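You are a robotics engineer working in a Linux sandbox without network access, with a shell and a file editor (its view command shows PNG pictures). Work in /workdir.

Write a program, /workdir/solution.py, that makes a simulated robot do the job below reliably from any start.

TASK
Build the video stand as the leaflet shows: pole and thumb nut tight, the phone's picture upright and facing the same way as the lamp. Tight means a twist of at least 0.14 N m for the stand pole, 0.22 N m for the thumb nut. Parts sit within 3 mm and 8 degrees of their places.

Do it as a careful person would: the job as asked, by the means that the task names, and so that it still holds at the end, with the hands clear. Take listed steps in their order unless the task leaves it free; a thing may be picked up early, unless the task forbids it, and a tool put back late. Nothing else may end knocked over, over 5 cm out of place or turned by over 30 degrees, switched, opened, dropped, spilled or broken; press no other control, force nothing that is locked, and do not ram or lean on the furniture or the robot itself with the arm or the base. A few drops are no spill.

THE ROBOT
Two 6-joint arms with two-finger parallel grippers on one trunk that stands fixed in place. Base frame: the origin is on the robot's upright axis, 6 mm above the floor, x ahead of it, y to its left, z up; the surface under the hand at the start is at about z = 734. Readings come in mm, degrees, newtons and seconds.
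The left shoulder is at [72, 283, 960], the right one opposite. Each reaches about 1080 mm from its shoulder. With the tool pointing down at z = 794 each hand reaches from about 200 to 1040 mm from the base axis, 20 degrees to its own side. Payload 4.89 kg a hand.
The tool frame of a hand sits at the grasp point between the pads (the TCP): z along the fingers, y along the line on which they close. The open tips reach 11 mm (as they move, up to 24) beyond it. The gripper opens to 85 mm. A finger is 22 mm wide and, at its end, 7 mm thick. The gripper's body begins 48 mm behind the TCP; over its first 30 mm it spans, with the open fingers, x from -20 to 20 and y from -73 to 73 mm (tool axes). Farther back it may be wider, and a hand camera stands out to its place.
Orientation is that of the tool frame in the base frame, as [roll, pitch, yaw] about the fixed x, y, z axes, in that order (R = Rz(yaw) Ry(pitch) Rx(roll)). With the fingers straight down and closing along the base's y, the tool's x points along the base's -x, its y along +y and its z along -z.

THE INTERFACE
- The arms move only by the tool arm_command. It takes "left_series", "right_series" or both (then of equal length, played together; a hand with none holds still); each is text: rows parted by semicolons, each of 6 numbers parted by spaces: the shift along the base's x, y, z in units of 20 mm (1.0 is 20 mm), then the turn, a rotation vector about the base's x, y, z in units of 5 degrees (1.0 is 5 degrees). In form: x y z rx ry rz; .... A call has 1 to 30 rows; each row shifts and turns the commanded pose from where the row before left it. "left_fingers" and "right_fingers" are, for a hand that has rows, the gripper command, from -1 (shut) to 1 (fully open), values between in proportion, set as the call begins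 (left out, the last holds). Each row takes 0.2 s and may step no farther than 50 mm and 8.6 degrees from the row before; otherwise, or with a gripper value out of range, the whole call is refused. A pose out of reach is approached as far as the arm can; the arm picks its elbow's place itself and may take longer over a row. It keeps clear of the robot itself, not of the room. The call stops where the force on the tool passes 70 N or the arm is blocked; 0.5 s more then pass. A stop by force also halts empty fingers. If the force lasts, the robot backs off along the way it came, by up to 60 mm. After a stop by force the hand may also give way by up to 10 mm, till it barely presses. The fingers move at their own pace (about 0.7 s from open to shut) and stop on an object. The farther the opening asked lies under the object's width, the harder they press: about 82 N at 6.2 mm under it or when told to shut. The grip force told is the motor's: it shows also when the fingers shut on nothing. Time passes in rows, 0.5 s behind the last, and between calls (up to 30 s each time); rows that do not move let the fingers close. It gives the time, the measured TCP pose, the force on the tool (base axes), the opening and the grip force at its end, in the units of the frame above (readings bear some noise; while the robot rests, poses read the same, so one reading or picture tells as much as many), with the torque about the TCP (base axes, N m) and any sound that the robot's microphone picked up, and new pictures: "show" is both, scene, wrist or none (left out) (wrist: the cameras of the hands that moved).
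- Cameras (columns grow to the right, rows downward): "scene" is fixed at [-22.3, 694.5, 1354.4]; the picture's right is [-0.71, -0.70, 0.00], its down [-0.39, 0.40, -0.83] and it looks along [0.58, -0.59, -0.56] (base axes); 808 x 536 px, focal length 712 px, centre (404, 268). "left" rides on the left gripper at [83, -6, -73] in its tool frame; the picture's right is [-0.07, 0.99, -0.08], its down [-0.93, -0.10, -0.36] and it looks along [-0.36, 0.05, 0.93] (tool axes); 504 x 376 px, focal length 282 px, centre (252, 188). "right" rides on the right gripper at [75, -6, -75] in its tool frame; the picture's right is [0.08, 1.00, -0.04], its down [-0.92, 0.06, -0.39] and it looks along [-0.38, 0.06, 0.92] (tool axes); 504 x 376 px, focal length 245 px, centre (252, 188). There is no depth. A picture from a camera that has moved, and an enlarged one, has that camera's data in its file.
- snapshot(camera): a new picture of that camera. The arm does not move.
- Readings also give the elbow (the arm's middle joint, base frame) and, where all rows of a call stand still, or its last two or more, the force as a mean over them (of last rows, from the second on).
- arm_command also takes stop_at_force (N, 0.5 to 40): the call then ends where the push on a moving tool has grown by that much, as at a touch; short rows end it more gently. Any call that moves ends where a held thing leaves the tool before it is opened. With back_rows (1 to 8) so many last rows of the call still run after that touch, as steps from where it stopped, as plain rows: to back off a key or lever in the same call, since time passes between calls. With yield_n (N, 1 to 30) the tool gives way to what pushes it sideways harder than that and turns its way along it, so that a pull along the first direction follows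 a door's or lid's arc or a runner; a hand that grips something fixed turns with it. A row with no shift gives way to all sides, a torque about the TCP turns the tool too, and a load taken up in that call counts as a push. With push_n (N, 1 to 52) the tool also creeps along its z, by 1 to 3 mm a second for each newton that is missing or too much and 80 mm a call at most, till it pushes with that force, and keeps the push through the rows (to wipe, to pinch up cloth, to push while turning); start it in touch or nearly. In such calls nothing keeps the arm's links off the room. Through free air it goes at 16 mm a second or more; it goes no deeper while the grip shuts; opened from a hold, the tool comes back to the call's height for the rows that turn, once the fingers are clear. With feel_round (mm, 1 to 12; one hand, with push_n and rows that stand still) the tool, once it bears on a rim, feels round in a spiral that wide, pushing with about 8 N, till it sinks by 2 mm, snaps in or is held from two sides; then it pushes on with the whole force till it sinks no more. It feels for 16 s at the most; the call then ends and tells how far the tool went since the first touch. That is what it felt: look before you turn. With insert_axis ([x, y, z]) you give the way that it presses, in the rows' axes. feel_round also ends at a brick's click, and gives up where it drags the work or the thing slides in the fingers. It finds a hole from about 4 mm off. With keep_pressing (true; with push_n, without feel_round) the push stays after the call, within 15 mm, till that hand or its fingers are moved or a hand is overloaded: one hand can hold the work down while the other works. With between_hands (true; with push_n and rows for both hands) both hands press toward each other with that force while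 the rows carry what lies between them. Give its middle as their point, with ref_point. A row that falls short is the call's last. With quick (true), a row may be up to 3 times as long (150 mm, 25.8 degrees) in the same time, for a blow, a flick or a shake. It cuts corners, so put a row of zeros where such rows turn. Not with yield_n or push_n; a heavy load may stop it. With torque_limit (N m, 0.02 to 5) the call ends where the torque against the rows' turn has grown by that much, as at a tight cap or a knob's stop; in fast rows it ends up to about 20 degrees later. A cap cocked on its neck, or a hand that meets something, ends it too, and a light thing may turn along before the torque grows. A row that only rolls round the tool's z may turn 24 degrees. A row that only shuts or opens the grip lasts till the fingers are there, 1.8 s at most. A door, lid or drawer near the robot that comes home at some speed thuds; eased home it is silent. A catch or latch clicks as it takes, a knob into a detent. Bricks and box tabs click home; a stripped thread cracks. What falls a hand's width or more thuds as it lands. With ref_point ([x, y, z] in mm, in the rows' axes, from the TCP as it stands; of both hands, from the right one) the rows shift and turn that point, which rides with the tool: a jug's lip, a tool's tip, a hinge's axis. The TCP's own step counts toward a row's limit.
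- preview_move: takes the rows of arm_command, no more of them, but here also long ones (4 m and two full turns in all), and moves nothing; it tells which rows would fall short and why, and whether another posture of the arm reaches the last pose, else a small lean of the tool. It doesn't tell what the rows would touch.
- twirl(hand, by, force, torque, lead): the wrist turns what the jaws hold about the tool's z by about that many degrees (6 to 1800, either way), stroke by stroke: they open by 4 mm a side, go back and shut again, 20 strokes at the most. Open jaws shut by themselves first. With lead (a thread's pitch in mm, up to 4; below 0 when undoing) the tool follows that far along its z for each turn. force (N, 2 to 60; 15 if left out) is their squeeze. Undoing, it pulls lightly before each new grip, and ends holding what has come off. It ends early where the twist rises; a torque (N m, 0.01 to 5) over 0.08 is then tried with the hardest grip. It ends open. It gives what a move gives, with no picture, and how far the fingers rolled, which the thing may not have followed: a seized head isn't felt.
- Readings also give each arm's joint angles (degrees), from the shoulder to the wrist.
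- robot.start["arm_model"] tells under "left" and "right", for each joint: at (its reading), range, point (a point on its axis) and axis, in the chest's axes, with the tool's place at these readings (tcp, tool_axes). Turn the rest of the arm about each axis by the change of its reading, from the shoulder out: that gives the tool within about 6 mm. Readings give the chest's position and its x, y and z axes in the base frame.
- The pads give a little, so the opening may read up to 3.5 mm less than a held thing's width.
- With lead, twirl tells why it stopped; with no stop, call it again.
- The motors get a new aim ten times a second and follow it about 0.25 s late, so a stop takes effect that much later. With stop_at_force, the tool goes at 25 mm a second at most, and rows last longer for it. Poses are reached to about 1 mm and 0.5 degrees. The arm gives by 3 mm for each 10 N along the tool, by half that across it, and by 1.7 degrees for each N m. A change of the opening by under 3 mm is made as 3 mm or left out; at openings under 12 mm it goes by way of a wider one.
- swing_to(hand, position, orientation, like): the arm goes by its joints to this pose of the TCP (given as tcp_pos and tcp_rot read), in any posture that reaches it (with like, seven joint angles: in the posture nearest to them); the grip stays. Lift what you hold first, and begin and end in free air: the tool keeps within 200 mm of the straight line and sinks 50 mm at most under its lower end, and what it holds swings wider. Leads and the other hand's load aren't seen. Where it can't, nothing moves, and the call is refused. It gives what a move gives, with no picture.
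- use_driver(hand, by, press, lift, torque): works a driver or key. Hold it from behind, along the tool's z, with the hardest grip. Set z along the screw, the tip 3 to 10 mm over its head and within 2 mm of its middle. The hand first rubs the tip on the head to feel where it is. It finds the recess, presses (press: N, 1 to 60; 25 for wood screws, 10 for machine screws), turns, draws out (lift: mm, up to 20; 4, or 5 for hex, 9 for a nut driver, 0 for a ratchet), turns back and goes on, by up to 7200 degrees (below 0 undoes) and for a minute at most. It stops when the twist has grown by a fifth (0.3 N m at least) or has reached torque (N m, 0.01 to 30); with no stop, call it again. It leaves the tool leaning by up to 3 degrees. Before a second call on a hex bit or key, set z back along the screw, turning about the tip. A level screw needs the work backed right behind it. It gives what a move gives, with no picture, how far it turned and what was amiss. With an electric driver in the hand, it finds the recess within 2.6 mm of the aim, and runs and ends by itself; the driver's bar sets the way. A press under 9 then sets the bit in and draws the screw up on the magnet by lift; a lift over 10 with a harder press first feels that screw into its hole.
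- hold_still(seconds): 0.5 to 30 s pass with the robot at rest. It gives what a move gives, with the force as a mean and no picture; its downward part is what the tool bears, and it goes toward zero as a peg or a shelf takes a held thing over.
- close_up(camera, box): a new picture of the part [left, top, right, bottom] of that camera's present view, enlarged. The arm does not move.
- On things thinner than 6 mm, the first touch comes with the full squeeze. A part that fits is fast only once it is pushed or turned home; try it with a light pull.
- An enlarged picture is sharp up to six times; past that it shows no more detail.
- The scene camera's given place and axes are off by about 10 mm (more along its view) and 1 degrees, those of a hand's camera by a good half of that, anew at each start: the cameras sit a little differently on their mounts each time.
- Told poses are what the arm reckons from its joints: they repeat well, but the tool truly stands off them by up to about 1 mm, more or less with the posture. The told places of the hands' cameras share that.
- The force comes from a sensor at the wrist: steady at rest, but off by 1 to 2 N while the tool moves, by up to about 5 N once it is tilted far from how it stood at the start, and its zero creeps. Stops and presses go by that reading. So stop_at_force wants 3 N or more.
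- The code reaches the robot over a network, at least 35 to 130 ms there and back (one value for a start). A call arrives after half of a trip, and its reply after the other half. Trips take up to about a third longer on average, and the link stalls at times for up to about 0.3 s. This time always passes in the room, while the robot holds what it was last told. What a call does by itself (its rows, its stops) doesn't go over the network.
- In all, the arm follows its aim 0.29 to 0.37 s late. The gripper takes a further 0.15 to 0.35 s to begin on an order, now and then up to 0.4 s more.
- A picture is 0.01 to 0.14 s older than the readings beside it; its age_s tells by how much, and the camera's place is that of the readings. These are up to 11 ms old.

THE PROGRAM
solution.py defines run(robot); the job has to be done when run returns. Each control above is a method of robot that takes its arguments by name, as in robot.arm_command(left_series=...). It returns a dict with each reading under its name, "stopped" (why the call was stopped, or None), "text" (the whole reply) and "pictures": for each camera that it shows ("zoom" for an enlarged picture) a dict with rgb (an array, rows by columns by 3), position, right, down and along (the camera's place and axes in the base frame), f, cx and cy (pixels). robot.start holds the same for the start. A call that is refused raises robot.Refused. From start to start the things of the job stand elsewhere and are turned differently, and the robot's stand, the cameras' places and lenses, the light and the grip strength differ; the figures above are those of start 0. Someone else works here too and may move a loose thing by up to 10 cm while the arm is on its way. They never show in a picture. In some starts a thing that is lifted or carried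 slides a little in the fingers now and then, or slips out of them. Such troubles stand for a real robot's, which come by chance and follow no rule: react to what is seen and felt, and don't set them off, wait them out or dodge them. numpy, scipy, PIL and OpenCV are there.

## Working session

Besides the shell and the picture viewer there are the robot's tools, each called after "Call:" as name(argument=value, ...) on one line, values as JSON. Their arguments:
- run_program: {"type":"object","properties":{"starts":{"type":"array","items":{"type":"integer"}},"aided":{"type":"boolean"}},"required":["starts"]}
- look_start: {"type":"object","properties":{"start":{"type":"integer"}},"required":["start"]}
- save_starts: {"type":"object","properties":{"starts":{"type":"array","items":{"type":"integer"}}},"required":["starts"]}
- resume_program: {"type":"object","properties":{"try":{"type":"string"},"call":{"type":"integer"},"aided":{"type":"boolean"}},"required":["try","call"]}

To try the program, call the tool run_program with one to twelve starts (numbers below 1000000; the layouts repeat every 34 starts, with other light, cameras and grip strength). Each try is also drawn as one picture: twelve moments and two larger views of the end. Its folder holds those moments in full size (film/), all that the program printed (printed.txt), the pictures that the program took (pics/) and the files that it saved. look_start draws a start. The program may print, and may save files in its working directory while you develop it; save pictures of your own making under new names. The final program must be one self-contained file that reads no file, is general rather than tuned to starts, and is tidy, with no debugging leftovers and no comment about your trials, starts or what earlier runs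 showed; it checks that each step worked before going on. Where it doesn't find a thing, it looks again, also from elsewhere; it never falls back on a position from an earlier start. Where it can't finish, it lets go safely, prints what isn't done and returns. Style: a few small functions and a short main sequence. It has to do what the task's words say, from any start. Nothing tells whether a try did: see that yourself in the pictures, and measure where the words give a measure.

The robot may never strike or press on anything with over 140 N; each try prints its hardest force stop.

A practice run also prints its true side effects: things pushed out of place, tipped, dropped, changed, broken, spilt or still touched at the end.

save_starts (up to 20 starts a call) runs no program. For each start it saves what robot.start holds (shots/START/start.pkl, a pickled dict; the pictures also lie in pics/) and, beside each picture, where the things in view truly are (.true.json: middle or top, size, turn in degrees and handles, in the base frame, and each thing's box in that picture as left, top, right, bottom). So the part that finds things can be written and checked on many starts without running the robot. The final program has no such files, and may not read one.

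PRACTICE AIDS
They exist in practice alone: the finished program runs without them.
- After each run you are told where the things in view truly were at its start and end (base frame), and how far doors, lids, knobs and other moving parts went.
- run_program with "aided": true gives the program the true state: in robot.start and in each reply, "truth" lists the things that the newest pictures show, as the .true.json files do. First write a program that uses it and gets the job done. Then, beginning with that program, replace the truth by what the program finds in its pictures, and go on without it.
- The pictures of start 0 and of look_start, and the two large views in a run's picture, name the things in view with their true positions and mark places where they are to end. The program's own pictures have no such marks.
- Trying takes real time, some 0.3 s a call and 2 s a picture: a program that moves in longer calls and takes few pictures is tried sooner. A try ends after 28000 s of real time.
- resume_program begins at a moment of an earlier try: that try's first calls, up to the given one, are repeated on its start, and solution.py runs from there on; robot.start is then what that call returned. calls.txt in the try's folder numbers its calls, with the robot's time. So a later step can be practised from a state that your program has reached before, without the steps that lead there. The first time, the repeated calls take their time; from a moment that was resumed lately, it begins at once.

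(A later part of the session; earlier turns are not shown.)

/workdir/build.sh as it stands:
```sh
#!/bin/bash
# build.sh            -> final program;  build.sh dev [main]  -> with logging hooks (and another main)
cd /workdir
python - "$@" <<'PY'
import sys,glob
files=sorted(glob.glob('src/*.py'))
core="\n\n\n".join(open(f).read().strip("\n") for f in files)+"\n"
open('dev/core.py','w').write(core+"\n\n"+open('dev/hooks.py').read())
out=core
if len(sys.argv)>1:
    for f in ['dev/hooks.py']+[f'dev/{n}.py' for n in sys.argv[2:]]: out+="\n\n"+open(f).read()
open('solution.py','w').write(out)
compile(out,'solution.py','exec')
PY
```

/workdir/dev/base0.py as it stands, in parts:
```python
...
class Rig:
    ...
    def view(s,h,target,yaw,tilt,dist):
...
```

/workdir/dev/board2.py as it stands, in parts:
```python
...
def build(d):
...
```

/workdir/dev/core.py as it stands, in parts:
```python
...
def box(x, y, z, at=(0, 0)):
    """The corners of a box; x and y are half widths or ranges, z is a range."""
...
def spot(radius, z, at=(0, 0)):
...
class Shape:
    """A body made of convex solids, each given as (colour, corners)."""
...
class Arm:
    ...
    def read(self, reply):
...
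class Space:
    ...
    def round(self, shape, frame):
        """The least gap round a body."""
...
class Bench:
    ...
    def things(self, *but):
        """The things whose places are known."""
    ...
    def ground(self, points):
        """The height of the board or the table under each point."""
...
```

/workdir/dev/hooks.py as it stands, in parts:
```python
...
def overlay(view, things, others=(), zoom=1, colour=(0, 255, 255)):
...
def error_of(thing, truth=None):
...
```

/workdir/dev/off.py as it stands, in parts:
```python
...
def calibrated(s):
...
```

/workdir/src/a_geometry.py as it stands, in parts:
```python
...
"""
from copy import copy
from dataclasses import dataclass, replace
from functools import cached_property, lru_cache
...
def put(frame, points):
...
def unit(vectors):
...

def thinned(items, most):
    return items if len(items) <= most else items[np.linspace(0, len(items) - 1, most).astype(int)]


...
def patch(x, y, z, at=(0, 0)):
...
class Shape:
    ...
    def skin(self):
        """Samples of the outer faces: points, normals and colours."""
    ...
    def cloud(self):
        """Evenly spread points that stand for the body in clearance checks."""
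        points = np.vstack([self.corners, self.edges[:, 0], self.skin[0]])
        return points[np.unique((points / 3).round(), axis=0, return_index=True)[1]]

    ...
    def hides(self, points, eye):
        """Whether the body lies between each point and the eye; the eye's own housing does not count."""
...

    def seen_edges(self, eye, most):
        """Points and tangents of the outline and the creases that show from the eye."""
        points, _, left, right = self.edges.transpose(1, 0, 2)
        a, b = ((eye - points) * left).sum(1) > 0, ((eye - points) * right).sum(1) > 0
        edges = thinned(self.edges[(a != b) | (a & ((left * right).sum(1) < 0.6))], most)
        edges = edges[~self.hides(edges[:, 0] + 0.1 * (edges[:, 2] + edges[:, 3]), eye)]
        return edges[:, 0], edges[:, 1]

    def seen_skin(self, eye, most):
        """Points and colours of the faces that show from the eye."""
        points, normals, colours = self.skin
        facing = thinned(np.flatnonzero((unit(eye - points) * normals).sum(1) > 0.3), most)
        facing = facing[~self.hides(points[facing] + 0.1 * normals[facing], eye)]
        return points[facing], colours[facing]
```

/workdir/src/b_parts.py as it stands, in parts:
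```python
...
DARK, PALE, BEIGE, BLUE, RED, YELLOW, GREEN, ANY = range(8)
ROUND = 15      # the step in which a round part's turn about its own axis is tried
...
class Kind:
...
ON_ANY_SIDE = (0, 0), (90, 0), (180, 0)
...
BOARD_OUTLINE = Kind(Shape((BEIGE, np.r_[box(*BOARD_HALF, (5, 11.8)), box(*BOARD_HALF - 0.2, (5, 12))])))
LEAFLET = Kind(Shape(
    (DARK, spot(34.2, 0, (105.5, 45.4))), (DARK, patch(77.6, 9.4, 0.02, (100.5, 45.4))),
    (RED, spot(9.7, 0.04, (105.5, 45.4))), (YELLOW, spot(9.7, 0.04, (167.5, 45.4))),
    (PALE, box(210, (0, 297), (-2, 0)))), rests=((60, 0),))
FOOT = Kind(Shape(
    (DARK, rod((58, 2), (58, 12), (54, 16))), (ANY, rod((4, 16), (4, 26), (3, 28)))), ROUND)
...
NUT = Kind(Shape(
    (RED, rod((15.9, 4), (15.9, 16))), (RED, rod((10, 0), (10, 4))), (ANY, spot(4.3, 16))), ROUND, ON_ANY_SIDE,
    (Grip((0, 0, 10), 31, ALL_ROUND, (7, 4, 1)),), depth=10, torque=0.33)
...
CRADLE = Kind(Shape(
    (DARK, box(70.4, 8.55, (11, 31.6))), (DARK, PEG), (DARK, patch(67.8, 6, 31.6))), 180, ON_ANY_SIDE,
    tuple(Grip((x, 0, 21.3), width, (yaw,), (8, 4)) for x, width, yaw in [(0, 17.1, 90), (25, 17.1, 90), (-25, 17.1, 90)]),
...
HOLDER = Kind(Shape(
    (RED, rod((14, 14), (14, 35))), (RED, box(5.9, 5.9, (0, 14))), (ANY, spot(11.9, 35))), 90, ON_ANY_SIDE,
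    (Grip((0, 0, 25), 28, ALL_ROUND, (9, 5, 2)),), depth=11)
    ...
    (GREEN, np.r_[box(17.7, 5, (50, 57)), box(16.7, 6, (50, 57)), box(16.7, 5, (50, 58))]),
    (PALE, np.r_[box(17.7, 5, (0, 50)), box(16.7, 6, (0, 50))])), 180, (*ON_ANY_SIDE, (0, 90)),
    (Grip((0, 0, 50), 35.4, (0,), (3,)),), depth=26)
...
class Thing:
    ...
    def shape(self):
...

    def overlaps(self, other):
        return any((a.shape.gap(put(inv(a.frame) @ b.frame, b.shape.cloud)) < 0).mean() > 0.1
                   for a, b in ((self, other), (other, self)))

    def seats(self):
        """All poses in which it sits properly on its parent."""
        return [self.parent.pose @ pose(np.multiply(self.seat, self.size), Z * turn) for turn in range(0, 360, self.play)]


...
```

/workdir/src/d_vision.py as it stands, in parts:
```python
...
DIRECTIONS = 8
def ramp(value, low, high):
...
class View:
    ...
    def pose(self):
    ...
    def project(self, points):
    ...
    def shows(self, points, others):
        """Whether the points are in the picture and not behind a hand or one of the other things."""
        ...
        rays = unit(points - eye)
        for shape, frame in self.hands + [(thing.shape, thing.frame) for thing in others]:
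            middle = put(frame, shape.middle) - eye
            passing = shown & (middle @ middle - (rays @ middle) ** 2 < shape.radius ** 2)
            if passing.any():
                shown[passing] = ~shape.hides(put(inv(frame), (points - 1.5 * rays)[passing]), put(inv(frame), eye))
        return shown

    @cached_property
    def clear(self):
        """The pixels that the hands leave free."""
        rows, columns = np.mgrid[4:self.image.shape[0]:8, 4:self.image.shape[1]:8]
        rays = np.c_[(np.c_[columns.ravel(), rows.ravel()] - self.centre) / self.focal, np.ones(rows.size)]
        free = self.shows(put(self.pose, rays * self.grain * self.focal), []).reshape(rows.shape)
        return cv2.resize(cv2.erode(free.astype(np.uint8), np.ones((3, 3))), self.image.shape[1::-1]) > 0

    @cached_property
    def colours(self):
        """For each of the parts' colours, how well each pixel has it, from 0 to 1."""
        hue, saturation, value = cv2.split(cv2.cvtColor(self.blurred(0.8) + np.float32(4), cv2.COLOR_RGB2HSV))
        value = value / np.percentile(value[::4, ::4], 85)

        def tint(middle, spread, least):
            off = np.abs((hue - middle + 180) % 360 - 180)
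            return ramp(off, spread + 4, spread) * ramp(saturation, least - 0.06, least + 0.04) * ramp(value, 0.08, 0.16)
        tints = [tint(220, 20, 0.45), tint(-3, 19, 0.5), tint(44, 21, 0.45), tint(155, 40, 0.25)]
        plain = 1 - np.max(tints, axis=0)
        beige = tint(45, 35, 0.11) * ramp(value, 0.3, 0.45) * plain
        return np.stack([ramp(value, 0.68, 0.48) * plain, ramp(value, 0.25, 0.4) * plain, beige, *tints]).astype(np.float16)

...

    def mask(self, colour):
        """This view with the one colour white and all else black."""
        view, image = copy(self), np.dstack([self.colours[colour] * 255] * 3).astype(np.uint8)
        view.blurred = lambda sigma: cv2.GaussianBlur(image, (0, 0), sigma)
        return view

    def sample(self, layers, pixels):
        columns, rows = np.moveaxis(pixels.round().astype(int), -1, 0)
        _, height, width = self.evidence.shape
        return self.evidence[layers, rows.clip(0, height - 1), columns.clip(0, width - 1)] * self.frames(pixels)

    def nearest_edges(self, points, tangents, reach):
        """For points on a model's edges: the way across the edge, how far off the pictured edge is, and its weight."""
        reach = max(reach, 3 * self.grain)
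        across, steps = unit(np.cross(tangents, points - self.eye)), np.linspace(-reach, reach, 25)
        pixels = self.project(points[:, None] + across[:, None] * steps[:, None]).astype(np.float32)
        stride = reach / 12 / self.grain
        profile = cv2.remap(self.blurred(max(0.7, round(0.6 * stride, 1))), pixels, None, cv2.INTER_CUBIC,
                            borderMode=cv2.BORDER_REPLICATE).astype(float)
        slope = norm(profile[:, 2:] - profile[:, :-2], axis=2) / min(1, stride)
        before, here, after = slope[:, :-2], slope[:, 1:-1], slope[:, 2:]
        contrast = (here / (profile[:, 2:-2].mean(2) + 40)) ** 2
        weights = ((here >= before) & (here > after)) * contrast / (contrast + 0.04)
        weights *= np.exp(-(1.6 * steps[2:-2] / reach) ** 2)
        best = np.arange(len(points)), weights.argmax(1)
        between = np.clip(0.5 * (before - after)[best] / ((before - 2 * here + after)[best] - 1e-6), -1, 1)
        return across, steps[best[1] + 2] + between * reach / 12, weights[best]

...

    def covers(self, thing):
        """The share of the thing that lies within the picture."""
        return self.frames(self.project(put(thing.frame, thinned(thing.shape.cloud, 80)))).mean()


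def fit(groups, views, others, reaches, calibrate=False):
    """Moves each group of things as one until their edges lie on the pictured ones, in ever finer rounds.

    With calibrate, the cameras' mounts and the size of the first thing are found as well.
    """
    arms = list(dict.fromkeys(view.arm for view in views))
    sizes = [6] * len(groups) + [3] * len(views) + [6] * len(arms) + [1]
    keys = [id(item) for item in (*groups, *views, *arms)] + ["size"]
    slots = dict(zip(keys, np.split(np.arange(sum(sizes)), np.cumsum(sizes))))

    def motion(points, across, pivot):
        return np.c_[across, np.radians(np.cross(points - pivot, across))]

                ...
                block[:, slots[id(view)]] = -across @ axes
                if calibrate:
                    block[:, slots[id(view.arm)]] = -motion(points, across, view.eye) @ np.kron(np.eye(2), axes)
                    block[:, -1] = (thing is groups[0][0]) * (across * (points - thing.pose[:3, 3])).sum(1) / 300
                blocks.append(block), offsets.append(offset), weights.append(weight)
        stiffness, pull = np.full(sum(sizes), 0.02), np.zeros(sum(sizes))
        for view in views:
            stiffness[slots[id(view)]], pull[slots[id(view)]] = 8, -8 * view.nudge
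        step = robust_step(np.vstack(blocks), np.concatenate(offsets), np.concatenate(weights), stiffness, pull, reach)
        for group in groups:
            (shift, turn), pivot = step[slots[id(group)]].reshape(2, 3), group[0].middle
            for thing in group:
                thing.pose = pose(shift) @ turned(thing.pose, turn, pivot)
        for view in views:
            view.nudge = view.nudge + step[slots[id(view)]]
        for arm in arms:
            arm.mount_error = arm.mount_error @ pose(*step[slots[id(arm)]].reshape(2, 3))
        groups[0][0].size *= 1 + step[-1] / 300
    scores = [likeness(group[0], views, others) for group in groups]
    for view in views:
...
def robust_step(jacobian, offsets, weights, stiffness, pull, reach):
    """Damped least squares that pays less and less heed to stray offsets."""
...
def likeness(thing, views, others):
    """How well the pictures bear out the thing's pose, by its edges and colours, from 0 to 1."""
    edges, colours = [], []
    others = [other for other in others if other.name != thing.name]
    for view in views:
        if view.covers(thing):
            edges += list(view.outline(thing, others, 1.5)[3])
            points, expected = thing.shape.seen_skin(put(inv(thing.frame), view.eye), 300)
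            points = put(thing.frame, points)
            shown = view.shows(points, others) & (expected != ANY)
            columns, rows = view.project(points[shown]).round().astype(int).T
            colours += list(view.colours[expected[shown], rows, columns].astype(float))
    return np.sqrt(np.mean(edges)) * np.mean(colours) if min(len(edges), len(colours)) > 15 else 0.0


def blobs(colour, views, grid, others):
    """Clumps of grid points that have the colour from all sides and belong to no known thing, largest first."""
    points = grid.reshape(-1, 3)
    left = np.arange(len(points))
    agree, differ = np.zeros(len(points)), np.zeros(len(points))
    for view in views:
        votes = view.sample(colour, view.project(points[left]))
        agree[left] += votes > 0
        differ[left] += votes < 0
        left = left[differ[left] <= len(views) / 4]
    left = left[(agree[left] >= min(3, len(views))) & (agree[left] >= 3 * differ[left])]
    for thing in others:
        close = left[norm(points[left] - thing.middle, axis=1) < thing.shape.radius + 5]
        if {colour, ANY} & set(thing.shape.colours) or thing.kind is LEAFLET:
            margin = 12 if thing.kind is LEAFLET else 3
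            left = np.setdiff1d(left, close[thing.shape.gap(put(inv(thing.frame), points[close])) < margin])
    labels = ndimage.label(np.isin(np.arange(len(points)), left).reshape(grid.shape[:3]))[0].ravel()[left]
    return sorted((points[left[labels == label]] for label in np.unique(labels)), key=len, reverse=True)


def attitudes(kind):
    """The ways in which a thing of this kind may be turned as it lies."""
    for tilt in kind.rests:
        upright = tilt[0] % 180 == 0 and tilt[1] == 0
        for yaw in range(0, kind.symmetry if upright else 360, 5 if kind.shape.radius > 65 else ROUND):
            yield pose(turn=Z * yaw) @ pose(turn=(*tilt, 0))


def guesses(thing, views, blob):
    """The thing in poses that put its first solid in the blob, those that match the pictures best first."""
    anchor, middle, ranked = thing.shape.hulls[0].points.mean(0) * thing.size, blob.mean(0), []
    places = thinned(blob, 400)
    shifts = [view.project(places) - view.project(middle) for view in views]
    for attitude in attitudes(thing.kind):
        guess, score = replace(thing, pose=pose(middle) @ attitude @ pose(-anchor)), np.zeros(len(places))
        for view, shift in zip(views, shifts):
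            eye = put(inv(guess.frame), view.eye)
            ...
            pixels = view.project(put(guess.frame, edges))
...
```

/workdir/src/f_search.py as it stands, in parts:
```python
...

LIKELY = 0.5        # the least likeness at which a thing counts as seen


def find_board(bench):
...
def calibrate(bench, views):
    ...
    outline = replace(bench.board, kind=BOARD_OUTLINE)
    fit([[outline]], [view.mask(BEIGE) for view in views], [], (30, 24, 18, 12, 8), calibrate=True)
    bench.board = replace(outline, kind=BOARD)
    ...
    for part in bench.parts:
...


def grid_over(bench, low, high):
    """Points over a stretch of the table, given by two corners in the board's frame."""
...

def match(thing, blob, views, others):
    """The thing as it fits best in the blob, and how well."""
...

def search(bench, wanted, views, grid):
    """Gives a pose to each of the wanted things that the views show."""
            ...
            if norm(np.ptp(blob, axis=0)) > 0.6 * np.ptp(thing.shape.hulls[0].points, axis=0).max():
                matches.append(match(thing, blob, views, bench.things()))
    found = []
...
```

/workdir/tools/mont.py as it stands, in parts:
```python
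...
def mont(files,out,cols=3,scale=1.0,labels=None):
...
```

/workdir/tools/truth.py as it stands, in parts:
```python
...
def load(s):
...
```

View /workdir/view/a.png

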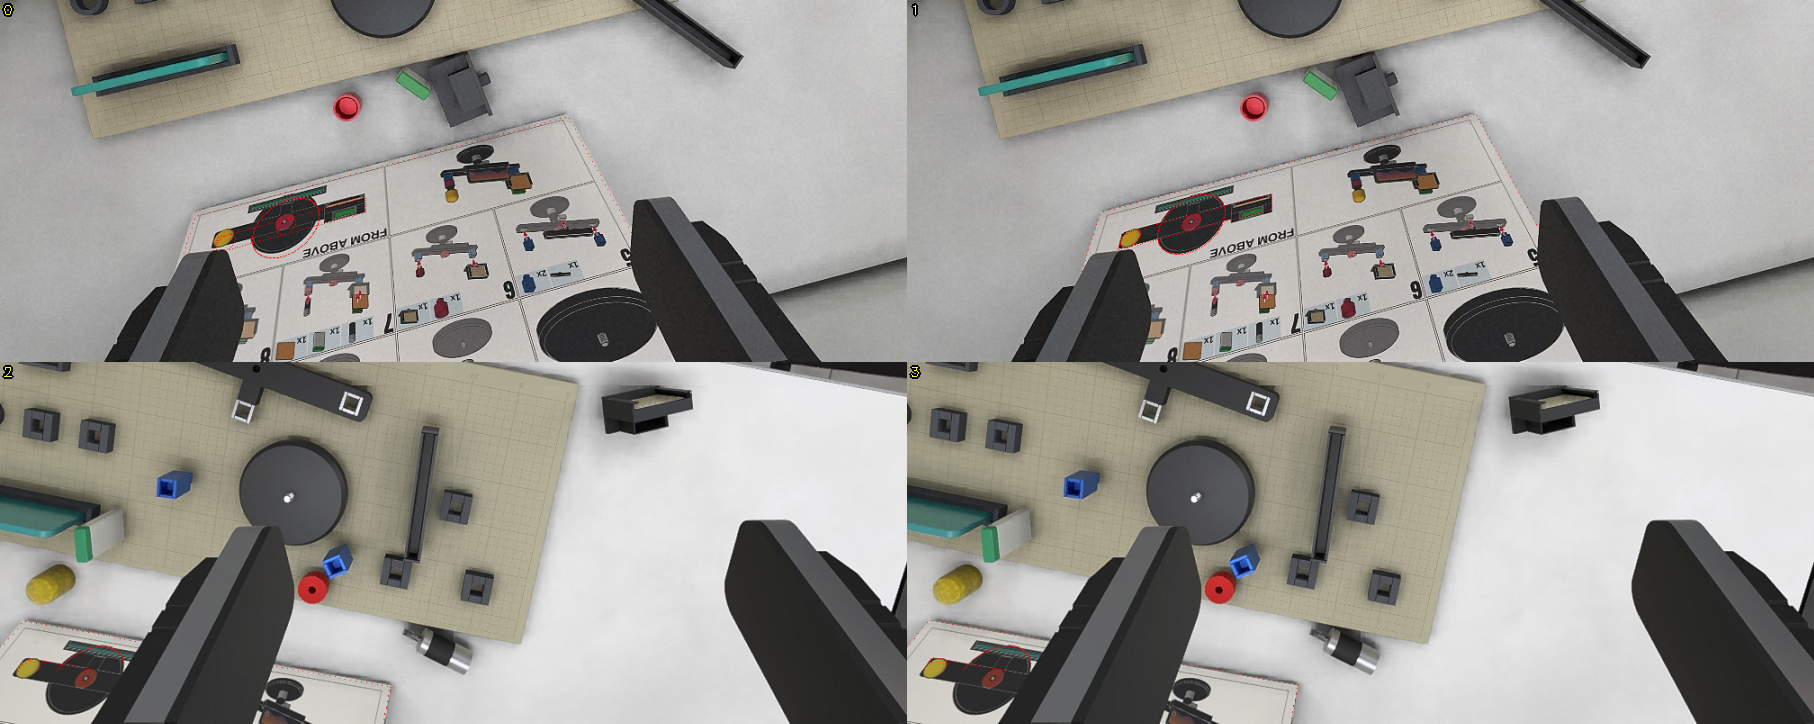

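```bash
cd /workdir && python - <<'EOF'
p='/workdir/src/b_parts.py'; s=open(p).read()
a=s.index("LEAFLET = Kind("); b=s.index("FOOT = Kind")
s=s[:a]+'''LEAFLET = Kind(Shape(
    (RED, spot(9.7, 0.04, (105.5, 45.4))), (YELLOW, spot(9.7, 0.04, (167.5, 45.4))), (DARK, spot(34.2, 0, (105.5, 45.4))),
    (ANY, box(210, (0, 297), (-2, 0)))), rests=((60, 0),))
'''+s[b:]
open(p,'w').write(s)
p='/workdir/src/d_vision.py'; s=open(p).read()
s=s.replace("ramp(value, 0.25, 0.4) * plain","ramp(value, 0.35, 0.55) * plain")
open(p,'w').write(s)
EOF
./build.sh dev main_survey
cat > dev/t3.py <<'EOF'
from off import *
_m=core.match; REC=[]
def m(thing,blob,views,others):
    r=_m(thing,blob,views,others)
    if r[0]>0.2: REC.append((thing.name,r[1].pose,r[0],blob))
    return r
core.match=m
for s in [int(a) for a in sys.argv[1:]]:
    b,views,truth=calibrated(s); t0=time.time(); REC.clear()
    search(b,[b.leaflet],views,grid_over(b,(-100,170),(300,380)))
    search(b,b.parts,views,grid_over(b,(-460,-210),(460,280)))
    pickle.dump((REC,[t.pose for t in [b.leaflet]+b.parts]),open(f'/tmp/rec{s}.pkl','wb'))
    print(s,'%.0fs'%(time.time()-t0),end=' ')
    for t in [b.leaflet]+b.parts:
        if t.pose is None: print('MISSING',t.name,end='; '); continue
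        e=error_of(t,truth)
        if t is b.leaflet: e[4]-=60; e[:3]/=10
        if np.abs(e[:3]).max()>3 or np.abs(e[3:]).max()>6: print(t.name,e,'%.2f'%likeness(t,views,b.things()),end='; ')
    print(flush=True)
EOF
export OMP_NUM_THREADS=1 OPENBLAS_NUM_THREADS=1; (python dev/t3.py 0 1 2 3 4 8 > /tmp/o1 2>&1 &  python dev/t3.py 9 10 16 21 24 33 > /tmp/o2 2>&1; wait); cat /tmp/o1 /tmp/o2
```

```text
0 93s stand foot [-2.7 -3.3 -1.2  0.   1. ] 0.73; video lamp [-3.8  2.1  2.8  0.  -2.3] 0.66; microphone [-60.5 156.5  -9.    0.   85.9] 0.66; 
1 89s stand foot [1.1 3.3 0.6 0.  5.5] 0.75; cross bar [-4.1  1.   2.6 -0.   0.9] 0.63; microphone holder [  4.6  -2.6   3.8   0.  115.5] 0.64; video lamp [-483.4 -189.7   27.     0.    96. ] 0.55; demo phone [-0.9  4.2 -1.9 -0.1  3.6] 0.59; 
2 98s stand foot [-3.4 -3.5  0.9  0.   4.5] 0.78; cross bar [-1.8 -3.   5.3 -1.9  1.3] 0.62; microphone holder [ 0.3 -0.7  0.6 -7.6  0.1] 0.75; 
3 82s cross bar [ 3.1 -0.   5.   0.7  1.3] 0.64; microphone's riser [  0.    0.8  11.7   0.6 179.1] 0.63; phone cradle [ 7.6 -4.1  1.3  0.2  0.3] 0.82; microphone [-114.   169.7  -18.     0.   177.1] 0.61; lamp battery [26.4 -0.3 25.1  1.5 94.5] 0.68; 
4 86s cross bar [ 1.1 -8.1  2.   2.8  3.5] 0.56; phone cradle [-2.8 -1.3  3.6  3.   2.7] 0.80; microphone holder [ 0.5  0.2 -1.1 43.8  0.2] 0.77; microphone [112.  416.3  -9.9   0.  178.4] 0.59; lamp battery [-18.6  18.2  19.    1.   85.1] 0.63; 
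8 100s stand foot [-2.2  4.9 -0.5  0.   4.9] 0.71; thumb nut [ -1.1   1.   -3.    0.  -16.1] 0.73; microphone's riser [ -0.6   0.   10.9  -0.9 179.6] 0.63; microphone holder [-0.7 -0.6 -0.5 21.4  0.3] 0.84; amber diffuser [-0.7 -0.2  4.8 -0.  -1.9] 0.68; demo phone [-2.7 -1.8 -4.8  1.8  4.5] 0.59; 
9 99s stand foot [-1.2 -2.2  4.6  0.   1.3] 0.71; microphone holder [ 1.  -0.2 -1.6  6.6  0.1] 0.75; microphone [303.  402.9 -23.5   0.  175.9] 0.85; 
10 95s microphone's riser [  1.1   0.1  11.1  -1.  179. ] 0.68; demo phone [-1.2  0.8 -8.   1.8  0.6] 0.58; 
16 96s video lamp [-376.2 -193.7   21.6    0.   107.9] 0.58; microphone [ 47.  677.1 -16.    0.  175.4] 0.74; MISSING demo phone; 
21 83s stand foot [ 2.5  0.5 -5.2  0.   4.9] 0.64; thumb nut [  1.1  -1.2  -5.1   0.  -17.2] 0.67; phone cradle [ 1.7  1.5  4.7  0.  47.8] 0.67; microphone holder [-0.   0.3  1.1 -7.6  0.1] 0.77; microphone [230.8 224.1 -11.1   0.   90. ] 0.73; 
24 86s stand foot [ 2.7 -3.1  7.9  0.   2.6] 0.53; microphone's riser [  0.2  -1.1  10.7  -0.4 179.6] 0.63; amber diffuser [-1.8 -0.3 -3.6 -0.3 -2.8] 0.80; 
33 98s cross bar [-1.8 -1.6  4.1 -0.3  1.1] 0.68; microphone holder [-0.8  0.8  0.4 16.3  1.4] 0.80; amber diffuser [-4.2  1.  -1.8 -4.4 -1.9] 0.71; lamp battery [89.6 34.8 16.   0.   5.4] 0.56; windscreen [-0.8  0.6  0.2  0.  18.6] 0.80; 
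```

```bash
cd /workdir && python - <<'EOF'
p='/workdir/src/a_geometry.py'; s=open(p).read()
a=s.index("    @cached_property\n    def edges"); b=s.index("    @cached_property\n    def skin")
s=s[:a]+'''    @cached_property
    def edges(self):
        """Samples along the edges: points, tangents, the normals of the two faces that meet there, and colours."""
        samples = []
        for hull, step, colour in zip(self.hulls, self.steps, self.colours):
            for (face, k), other in np.ndenumerate(hull.neighbors):
                normals = hull.equations[[face, other], :3]
                a, b = hull.points[np.delete(hull.simplices[face], k)]
                if other > face and normals[0] @ normals[1] < 0.9999 and norm(b - a) > 0.3:
                    count = max(1, round(norm(b - a) / step))
                    samples += [(a + (b - a) * (i + 0.5) / count, unit(b - a), *normals, colour) for i in range(count)]
        return [np.array(column) for column in zip(*samples)]

'''+s[b:]
s=s.replace("self.edges[:, 0], self.skin[0]","self.edges[0], self.skin[0]")
a=s.index("    def seen_edges"); b=s.index("    def seen_skin")
s=s[:a]+'''    def seen_edges(self, eye, most):
        """Points on the edges that show from the eye, the way out across each and, on the outline, the colour within."""
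        points, _, left, right, _ = self.edges
        a, b = ((eye - points) * left).sum(1) > 0, ((eye - points) * right).sum(1) > 0
        chosen = thinned(np.flatnonzero((a != b) | (a & ((left * right).sum(1) < 0.6))), most)
        chosen = chosen[~self.hides(points[chosen] + 0.1 * (left[chosen] + right[chosen]), eye)]
        points, tangents, left, right, colours = (column[chosen] for column in self.edges)
        across = unit(np.cross(tangents, points - eye))
        across *= np.sign((across * (left + right)).sum(1, keepdims=True) + 1e-9)
        return points, across, np.where(self.hides(2 * (points + across) - eye, eye), ANY, colours)

'''+s[b:]
open(p,'w').write(s)

p='/workdir/src/d_vision.py'; s=open(p).read()
a=s.index("    def nearest_edges"); b=s.index("    def covers")
s=s[:a]+'''    def has(self, colours, pixels):
        """How well each pixel has its colour."""
        columns, rows = np.moveaxis(pixels.round().astype(int), -1, 0)
        _, height, width = self.colours.shape
        return self.colours[colours % ANY, rows.clip(0, height - 1), columns.clip(0, width - 1)].astype(float)

    def nearest_edges(self, points, across, colours, reach):
        """For points on a model's edges: how far off the pictured edge is, and how much it counts."""
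        reach = max(reach, 3 * self.grain)
        steps, stride = np.linspace(-reach, reach, 25), reach / 12 / self.grain
        pixels = self.project(points[:, None] + across[:, None] * steps[:, None]).astype(np.float32)
        profile = cv2.remap(self.blurred(max(0.7, round(0.6 * stride, 1))), pixels, None, cv2.INTER_CUBIC,
                            borderMode=cv2.BORDER_REPLICATE).astype(float)
        slope = norm(profile[:, 2:] - profile[:, :-2], axis=2) / min(1, stride)
        before, here, after = slope[:, :-2], slope[:, 1:-1], slope[:, 2:]
        contrast = (here / (profile[:, 2:-2].mean(2) + 40)) ** 2
        weights = ((here >= before) & (here > after)) * contrast / (contrast + 0.06)
        weights *= np.exp(-(1.5 * steps[2:-2] / reach) ** 2)
        aside = unit(pixels[:, -1:] - pixels[:, :1]) * (2 + stride)
        within, beyond = (self.has(colours[:, None], pixels[:, 2:-2] + way * aside) for way in (-1, 1))
        weights *= np.where(colours[:, None] == ANY, 0.7, (0.1 + 0.9 * within) * (1 - 0.7 * beyond * (colours[:, None] != PALE)))
        best = np.arange(len(points)), weights.argmax(1)
        between = np.clip(0.5 * (before - after)[best] / ((before - 2 * here + after)[best] - 1e-6), -1, 1)
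        return steps[best[1] + 2] + between * reach / 12, weights[best]

    def outline(self, thing, others, reach):
        """The thing's edge points that show here and the way across each, with what nearest_edges tells about them."""
        points, across, colours = thing.shape.seen_edges(put(inv(thing.frame), self.eye), 700)
        points, across = put(thing.frame, points), across @ thing.pose[:3, :3].T
        shown = self.shows(points, [other for other in others if other.name != thing.name])
        if not shown.any():
            return np.zeros((0, 3)), np.zeros((0, 3)), np.zeros(0), np.zeros(0)
        return (points[shown], across[shown], *self.nearest_edges(points[shown], across[shown], colours[shown], reach))

'''+s[b:]
s=s.replace('''            columns, rows = view.project(points[shown]).round().astype(int).T
            colours += list(view.colours[expected[shown], rows, columns].astype(float))
    return np.sqrt(np.mean(edges)) * np.mean(colours)''','''            colours += list(view.has(expected[shown], view.project(points[shown])))
    return np.mean(edges) * np.mean(colours)''')
a=s.index("def guesses")
s=s[:a]+'''def guesses(thing, views, places):
    """The thing at rest with its first solid over one of the places, those that match the pictures best first."""
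    anchor, middle, ranked = thing.shape.hulls[0].points.mean(0), places.mean(0), []
    for attitude in attitudes(thing.kind):
        height = -put(attitude, thing.shape.corners - anchor)[:, 2].min() * thing.size * Z
        guess = replace(thing, pose=pose(middle + height) @ attitude @ pose(-anchor * thing.size))
        score = sum(view.agreement(guess, places + height, middle + height) for view in views) + np.zeros(len(places))
        ranked.append((score.max(), replace(thing, pose=pose(places[score.argmax()] - middle) @ guess.pose)))
    return [guess for score, guess in sorted(ranked, key=lambda item: -item[0]) if score > 0]


'''
s=s.replace('''    def has(self''','''    def agreement(self, thing, places, origin):
        """A quick score for the thing, shifted from the origin to each of the places."""
        eye, shifts = put(inv(thing.frame), self.eye), (self.project(places) - self.project(origin))[:, None]
        (edges, across, _), (skin, colours) = thing.shape.seen_edges(eye, 110), thing.shape.seen_skin(eye, 70)
        pixels = self.project(put(thing.frame, edges))
        right, down = (self.project(put(thing.frame, edges + across)) - pixels).T
        directions = ANY + np.round(np.arctan2(down, right) / np.pi * DIRECTIONS).astype(int) % DIRECTIONS
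        return sum(self.sample(layers, at + shifts).sum(1) / max(1, len(layers))
                   for layers, at in [(directions, pixels), (colours, self.project(put(thing.frame, skin)))])

    def has(self''')
s=s.replace("shown = view.shows(points, others) & (expected != ANY)","shown = view.shows(points, others)")
a=s.index("    def mask(self"); b=s.index("    def sample(self")
s=s[:a]+s[b:]
open(p,'w').write(s)

p='/workdir/src/a_geometry.py'; s=open(p).read()
s=s.replace("from copy import copy\n","").replace('''thinned(np.flatnonzero((unit(eye - points) * normals).sum(1) > 0.3), most)''','''thinned(np.flatnonzero(((unit(eye - points) * normals).sum(1) > 0.3) & (colours != ANY)), most)''').replace("Points and colours of the faces that show","Points and colours of the coloured faces that show")
open(p,'w').write(s)

p='/workdir/src/f_search.py'; s=open(p).read()
s=s.replace("[view.mask(BEIGE) for view in views]","views")
a=s.index("def match"); b=s.index("def search")
s=s[:a]+'''def match(bench, thing, blob, views):
    """The thing as it fits best in the blob, and how well."""
    middle = blob.mean(0)
    views = [view for view in views if view.shows(middle[None], [])[0]]
    views = sorted(views, key=lambda view: norm(view.eye - middle) / view.focal)[:5]
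    places = thinned(np.unique(np.c_[blob[:, :2], bench.ground(blob).round()], axis=0), 500)
    tried = [(fit([[guess]], views, bench.things(), (8, 6, 4, 3, 2, 1.5))[0], guess)
             for guess in guesses(thing, views, places)[:4]]
    return max(tried, key=lambda item: item[0], default=(0, thing))


'''+s[b:]
s=s.replace("match(thing, blob, views, bench.things())","match(bench, thing, blob, views)").replace("LIKELY = 0.5 ","LIKELY = 0.25")
open(p,'w').write(s)
EOF
sed -i 's/def m(thing,blob,views,others)/def m(bb,thing,blob,views)/; s/_m(thing,blob,views,others)/_m(bb,thing,blob,views)/' dev/t2.py dev/t3.py
python - <<'EOF'
p='/workdir/dev/t3.py'; s=open(p).read()
s=s.replace("if r[0]>0.2: REC.append((thing.name,r[1].pose,r[0],blob))","""if r[0]>0.1:
        e=error_of(r[1],truth); REC.append((thing.name,round(r[0],2),norm(e[:3])<(30 if thing is b.leaflet else 6)))""")
s=s.replace("print(s,'%.0fs'%(time.time()-t0),end=' ')","print(s,'%.0fs'%(time.time()-t0),error_of(b.board,truth)[:3],end=' ')")
open(p,'w').write(s)
EOF
cat > dev/t4.py <<'EOF'
import pickle,glob
R=[r for f in glob.glob('/tmp/rec*.pkl') for r in pickle.load(open(f,'rb'))[0]]
for n in sorted({r[0] for r in R}):
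    print(n.ljust(20),'true',*sorted(r[1] for r in R if r[0]==n and r[2])[:7],'| false',*sorted((r[1] for r in R if r[0]==n and not r[2]),reverse=True)[:5])
EOF
cat > dev/t3.sh <<'EOF'
cd /workdir; ./build.sh dev main_survey; rm -f /tmp/rec*.pkl
export OMP_NUM_THREADS=1 OPENBLAS_NUM_THREADS=1; (python dev/t3.py ${1:-0 1 2 3 4 8} > /tmp/o1 2>&1 &  python dev/t3.py ${2:-9 10 16 21 24 33} > /tmp/o2 2>&1; wait); cat /tmp/o1 /tmp/o2; python dev/t4.py
EOF
bash dev/t3.sh
```

```text
Still running in the background as job /tmp/bash_jobs.1000/351f11ab1e7f (pid 2716).
```

```bash
cat /tmp/bash_jobs.1000/351f11ab1e7f/stdout
```

```text
0 98s [-0.9 -0.4  0.3] video lamp [ 122.1 -203.2    7.7    0.   -83.1] 0.43; microphone [-58.  136.2 -11.    0.   93.8] 0.31; 
1 85s [ 0.1  0.4 -0.5] microphone holder [  4.   -2.4   4.9   0.  114.3] 0.33; 
2 107s [-0.3 -0.1 -0.6] microphone holder [  0.4  -0.6   0.6 -39.7   0.3] 0.52; 
3 106s [ 0.5  0.5 -0. ] microphone [-110.7  172.6  -14.2    0.   101.5] 0.28; MISSING lamp battery; 
4 98s [-0.1  0.4 -0.6] microphone holder [ 0.6  0.2 -1.   9.3  0.5] 0.56; microphone [-144.3   59.7  -25.7    0.    86.6] 0.30; 
8 106s [-0.8 -0.8 -0.6] thumb nut [-2.3  1.6 -4.5  0.  -9.6] 0.52; microphone's riser [ -0.5   0.1  10.9  -1.1 179.1] 0.35; 
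9 117s [ 1.   0.1 -1.9] microphone holder [  0.9  -0.2  -1.6 -10.6   0.2] 0.52; microphone [301.1 420.1 -11.    0.  107.3] 0.38; 
10 96s [ 0.7 -0.2  0.2] microphone holder [ 0.3 -0.4 -0.1 33.4 -0. ] 0.63; 
16 103s [ 0.1  0.  -0.5] microphone [177.9 330.3  -4.    0.  167.9] 0.34; 
21 92s [ 0.2  0.2 -0.3] thumb nut [ 0.1 -0.6 -2.1  0.  -8.2] 0.51; phone cradle [ -8.5   2.2   1.6   0.  -37.3] 0.42; 
24 101s [-0.9 -0.8  0.3] microphone's riser [  0.2  -1.2  10.7  -0.6 179.2] 0.33; 
33 116s [-0.6  0.8  0.1] cross bar [ 0.5  4.   0.7 -0.4  0.2] 0.39; MISSING lamp battery; windscreen [-0.2  0.5  0.2  0.  25.5] 0.64; 
amber diffuser       true 0.52 0.59 0.6 0.61 0.62 0.62 0.63 | false
cross bar            true 0.39 0.53 0.55 0.56 0.56 0.56 0.57 | false 0.21 0.17 0.16 0.15 0.14
demo phone           true 0.33 0.35 0.4 0.41 0.42 0.43 0.43 | false
lamp battery         true 0.17 0.23 0.43 0.43 0.44 0.48 0.5 | false 0.21 0.21 0.2 0.19 0.19
leaflet              true 0.42 0.44 0.44 0.45 0.45 0.45 0.46 | false
microphone           true 0.41 0.43 0.57 0.64 0.66 0.69 0.76 | false 0.43 0.4 0.38 0.37 0.36
microphone holder    true 0.55 0.55 0.55 0.55 0.56 0.57 0.58 | false 0.43 0.41 0.4 0.4 0.38
microphone's riser   true 0.36 0.4 0.42 0.42 0.43 0.45 0.46 | false 0.36 0.36
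phone cradle         true 0.53 0.54 0.54 0.55 0.57 0.59 0.61 | false 0.5 0.4 0.35 0.35 0.33
stand foot           true 0.61 0.62 0.66 0.69 0.7 0.71 0.71 | false
stand pole           true 0.45 0.46 0.47 0.5 0.51 0.52 0.53 | false 0.4 0.39 0.38 0.36 0.35
thumb nut            true 0.53 0.57 0.62 0.69 0.72 0.73 0.74 | false 0.42 0.42 0.41 0.35 0.34
video lamp           true 0.43 0.44 0.47 0.47 0.48 0.5 0.5 | false 0.43 0.38 0.37 0.36 0.34
windscreen           true 0.27 0.31 0.45 0.5 0.51 0.52 0.54 | false 0.23
```

```bash
cd /workdir && python - <<'EOF'
p='/workdir/src/d_vision.py'; s=open(p).read()
a=s.index("def blobs"); b=s.index("def attitudes")
s=s[:a]+'''def coloured(colour, views, grid):
    """Which points of the grid have the colour from most sides."""
    points = grid.reshape(-1, 3)
    left = np.arange(len(points))
    agree, differ = np.zeros((2, len(points)), int)
    for view in views:
        votes = view.sample(colour, view.project(points[left]))
        agree[left] += votes > 0
        differ[left] += votes < 0
        left = left[differ[left] <= len(views) / 3]
    return ((agree >= 2) & (agree >= 1.5 * differ + 1)).reshape(grid.shape[:3])


def blobs(colour, views, grid, chosen, others):
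    """Clumps of the chosen points whose colour the known things don't account for, largest first."""
    fresh = np.zeros(chosen.shape, int)
    fresh[chosen] = sum(view.unexplained(colour, grid[chosen], others).astype(int) for view in views)
    labels, points = ndimage.label(fresh >= 2)[0][fresh >= 2], grid[fresh >= 2]
    return sorted((points[labels == label] for label in np.unique(labels)), key=len, reverse=True)


def guesses(thing, tilt, views, places):
    """The thing at rest in this tilt, turned and placed in the two ways that match the pictures best, with scores."""
    anchor, middle, ranked = thing.shape.hulls[0].points.mean(0), places.mean(0), []
    upright = tilt[0] % 180 == 0 and tilt[1] == 0
    for yaw in range(0, thing.kind.symmetry if upright else 360, 5 if thing.shape.radius > 65 else ROUND):
        attitude = pose(turn=Z * yaw) @ pose(turn=(*tilt, 0))
        height = -put(attitude, thing.shape.corners - anchor)[:, 2].min() * thing.size * Z
        guess = replace(thing, pose=pose(middle + height) @ attitude @ pose(-anchor * thing.size))
        score = sum(view.agreement(guess, places + height, middle + height) for view in views) + np.zeros(len(places))
        ranked.append((score.max(), replace(thing, pose=pose(places[score.argmax()] - middle) @ guess.pose)))
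    return best_first(ranked)[:2]


'''
s=s.replace('''    def agreement(self''','''    def unexplained(self, colour, points, others):
        """Whether each point shows the colour where none of the other things would give it."""
        known = np.zeros(self.image.shape[:2], np.uint8)
        for thing in filter(self.covers, others):
            for own, hull in zip(thing.shape.colours, thing.shape.hulls):
                if own in (colour, ANY):
                    corners = self.project(put(thing.frame, hull.points)).clip(-1e4, 1e4).round().astype(np.int32)
                    cv2.fillConvexPoly(known, cv2.convexHull(corners), 1)
        pixels = self.project(points)
        known = ndimage.map_coordinates(cv2.dilate(known, np.ones((7, 7))), pixels.T[::-1], order=0)
        return (self.sample(colour, pixels) > 0) & (known == 0)

    def agreement(self''')
s=s.replace("def fit(groups, views, others, reaches, calibrate=False):","def fit(groups, views, others, reaches, calibrate=False, level=()):")
s=s.replace('''first thing are found as well.
''','''first thing are found as well. Groups whose first thing is
    among the level ones keep their tilt.
''')
s=s.replace('''        step = robust_step(''','''        for group in groups:
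            stiffness[slots[id(group)][3:5]] += 1e6 * (group[0] in level)
        step = robust_step(''')
open(p,'w').write(s)

p='/workdir/src/a_geometry.py'; s=open(p).read()
s=s.replace('''def thinned(''','''def best_first(scored):
    return sorted(scored, key=lambda item: -item[0])


def thinned(''')
open(p,'w').write(s)

p='/workdir/src/b_parts.py'; s=open(p).read()
s=s.replace("(PALE, np.r_[box(17.7, 5, (0, 50))","(ANY, np.r_[box(17.7, 5, (0, 50))")
s=s.replace("patch(67.8, 6, 31.6))), 180, ON_ANY_SIDE,","patch(67.8, 6, 31.6))), 180, (*ON_ANY_SIDE, (50, 0), (0, 9)),")
s=s.replace("(ANY, spot(4.3, 16))), ROUND, ON_ANY_SIDE,","(ANY, spot(4.3, 16))), ROUND, (*ON_ANY_SIDE, (28, 0)),")
a=s.index("    def overlaps"); b=s.index("    def seats")
s=s[:a]+s[b:]
open(p,'w').write(s)

p='/workdir/src/f_search.py'; s=open(p).read()
a=s.index("def match")
s=s[:a]+'''def settled(bench, guess, views):
    """The guess fitted to the pictures, in its tilt unless another is clearly better, with its likeness."""
    free, others = replace(guess), bench.things()
    tried = [(fit([[guess]], views, others, ROUNDS, level=[guess])[0], guess),
             (fit([[free]], views, others, ROUNDS[:3] + ROUNDS)[0] - 0.04, free)]
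    score, thing = best_first(tried)[0]
    corners = put(thing.frame, thing.shape.corners)
    return score * (1 - 0.3 * ramp(abs((corners[:, 2] - bench.ground(corners)).min()), 4, 10)), thing


def match(bench, thing, blob, views):
    """The thing as it fits best in the blob, with its likeness."""
    middle = blob.mean(0)
    views = [view for view in views if view.shows(middle[None], [])[0]]
    views = sorted(views, key=lambda view: norm(view.eye - middle) / view.focal)[:5]
    places = thinned(np.unique(np.c_[blob[:, :2], bench.ground(blob).round()], axis=0), 500)
    ranked = best_first(guess for tilt in thing.kind.rests for guess in guesses(thing, tilt, views, places))
    return best_first([settled(bench, guess, views) for score, guess in ranked[:4] if score > 0] + [(0, thing)])[0]


def search(bench, wanted, views, grid):
    """Gives a pose to each of the wanted things that the views show, from the largest to the smallest."""
    chosen = {colour: coloured(colour, views, grid) for colour in {thing.shape.colours[0] for thing in wanted}}
    for thing in sorted(wanted, key=lambda thing: -thing.shape.radius):
        colour, length = thing.shape.colours[0], np.ptp(thing.shape.hulls[0].points, axis=0).max()
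        large = [blob for blob in blobs(colour, views, grid, chosen[colour], bench.things())
                 if norm(np.ptp(blob, axis=0)) > 0.6 * length]
        score, best = best_first([match(bench, thing, blob, views) for blob in large[:5]] + [(0, thing)])[0]
        if score > LIKELY:
            thing.pose = best.pose


'''
s=s.replace("counts as seen\n","counts as seen\nROUNDS = (8, 6, 4, 3, 2, 1.5)\n")
open(p,'w').write(s)
p='/workdir/dev/t3.py'; s=open(p).read()
s=s.replace("        if np.abs(e[:3]).max()>3","        if t.kind is HOLDER: e[3]=0\n        if np.abs(e[:3]).max()>3")
open(p,'w').write(s)
EOF
bash dev/t3.sh
```

```text
0 95s [-0.9 -0.4  0.3] 
1 55s [ 0.1  0.4 -0.5] microphone holder [ 1.6 -0.8 -0.8  0.   8.9] 0.45; 
2 69s [-0.3 -0.1 -0.6] 
3 67s [ 0.5  0.5 -0. ] 
4 68s [-0.1  0.4 -0.6] 
8 78s [-0.8 -0.8 -0.6] 
9 92s [ 1.   0.1 -1.9] 
10 61s [ 0.7 -0.2  0.2] 
16 65s [ 0.1  0.  -0.5] 
21 68s [ 0.2  0.2 -0.3] 
24 70s [-0.9 -0.8  0.3] 
33 85s [-0.6  0.8  0.1] MISSING lamp battery; windscreen [-0.2  0.5  0.3  0.  25.7] 0.64; 
amber diffuser       true 0.52 0.55 0.56 0.57 0.58 0.58 0.59 | false
cross bar            true 0.52 0.53 0.53 0.55 0.56 0.56 0.56 | false 0.2 0.16 0.16 0.16 0.14
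demo phone           true 0.33 0.35 0.4 0.41 0.42 0.43 0.44 | false
lamp battery         true 0.47 0.48 0.52 0.53 0.54 0.58 0.58 | false 0.11
lamp's riser         true 0.34 0.35 0.36 0.4 0.42 0.43 0.44 | false
leaflet              true 0.41 0.42 0.43 0.43 0.44 0.44 0.44 | false
microphone           true 0.41 0.47 0.51 0.56 0.64 0.66 0.66 | false 0.45 0.43 0.31 0.26 0.25
microphone holder    true 0.44 0.54 0.54 0.55 0.57 0.57 0.58 | false 0.43 0.4 0.39 0.38 0.37
microphone's riser   true 0.34 0.35 0.36 0.4 0.42 0.43 0.46 | false
phone cradle         true 0.53 0.54 0.54 0.54 0.56 0.59 0.6 | false 0.3 0.27 0.27 0.25 0.24
stand foot           true 0.62 0.62 0.66 0.69 0.7 0.71 0.71 | false 0.19
stand pole           true 0.45 0.47 0.47 0.5 0.52 0.53 0.53 | false 0.2 0.2 0.2 0.18 0.18
thumb nut            true 0.63 0.67 0.72 0.73 0.73 0.73 0.73 | false
video lamp           true 0.43 0.43 0.44 0.47 0.47 0.48 0.49 | false 0.3 0.24 0.24 0.22 0.21
windscreen           true 0.27 0.36 0.46 0.49 0.49 0.54 0.54 | false
```

```bash
cd /workdir && cat >> dev/off.py <<'EOF'
def crops(b,views,p,n=5,r=40,zoom=3):
    out=[]
    for v in sorted([v for v in views if v.shows(p[None],[])[0]],key=lambda v:norm(v.eye-p)/v.focal)[:n]:
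        im=overlay(v,b.things(),b.things(),zoom); u=v.project(p)*zoom
        out.append(cv2.getRectSubPix(im,(2*r*zoom,2*r*zoom),(float(u[0]),float(u[1]))))
    return out+[np.zeros((8,8,3),np.uint8)]*(n-len(out))
EOF
cat > dev/t1.py <<'EOF'
from off import *
ims=[]
for f in sorted(glob.glob('/tmp/rec*.pkl')):
    R=pickle.load(open(f,'rb'))[0]; print(f[8:-4],[(r[0][:4],float(r[1]),bool(r[2])) for r in R if r[0] in('windscreen','microphone') and r[1]>.25])
for s,names in ((33,['lamp battery','windscreen']),(1,['microphone holder','windscreen'])):
    b,views,truth=calibrated(s)
    for t,p in zip([b.leaflet]+b.parts,pickle.load(open(f'/tmp/rec{s}.pkl','rb'))[1]): t.pose=p
    for n in names: ims+=crops(b,views,np.array(truth[n][0]['centre'])); print(truth[n])
mont(ims,'/workdir/view/a.png',5,1.2)
EOF
python dev/t1.py
```

```text
0 [('micr', 0.31, False), ('micr', 0.45, False), ('micr', 0.66, True), ('wind', 0.49, True)]
1 [('micr', 0.26, False), ('micr', 0.67, True), ('wind', 0.27, True)]
10 [('micr', 0.56, True), ('wind', 0.58, True)]
16 [('micr', 0.66, True), ('wind', 0.54, True)]
2 [('micr', 0.76, True), ('wind', 0.54, True)]
21 [('micr', 0.69, True), ('wind', 0.36, True)]
24 [('micr', 0.47, True), ('micr', 0.43, False), ('wind', 0.49, True)]
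3 [('micr', 0.64, True), ('wind', 0.6, True)]
33 [('micr', 0.41, True), ('wind', 0.58, True)]
4 [('micr', 0.51, True), ('wind', 0.55, True)]
8 [('micr', 0.69, True), ('wind', 0.46, True)]
9 [('micr', 0.71, True), ('wind', 0.63, True)]
[{'name': 'lamp battery', 'centre': [799.0, -109.0, 759.0], 'size': [36.0, 12.0, 58.0], 'yaw': -3.0, 'tilt': 90, 'foot_top_z': [742.0, 777.0]}]
[{'name': 'windscreen', 'centre': [454.0, 10.0, 764.0], 'corners': [[440.0, 22.0, 770.0], [439.0, 0.0, 769.0], [468.0, -6.0, 751.0], [472.0, 20.0, 754.0]], 'top_z': 783.0}]
[{'name': 'microphone holder', 'centre': [596.0, -292.0, 749.0], 'size': [27.0, 27.0, 34.0], 'yaw': -117.0, 'tilt': 62, 'foot_top_z': [727.0, 771.0]}]
[{'name': 'windscreen', 'centre': [530.0, -156.0, 765.0], 'corners': [[521.0, -143.0, 750.0], [518.0, -165.0, 750.0], [540.0, -168.0, 768.0], [543.0, -147.0, 768.0]], 'top_z': 782.0}]
```

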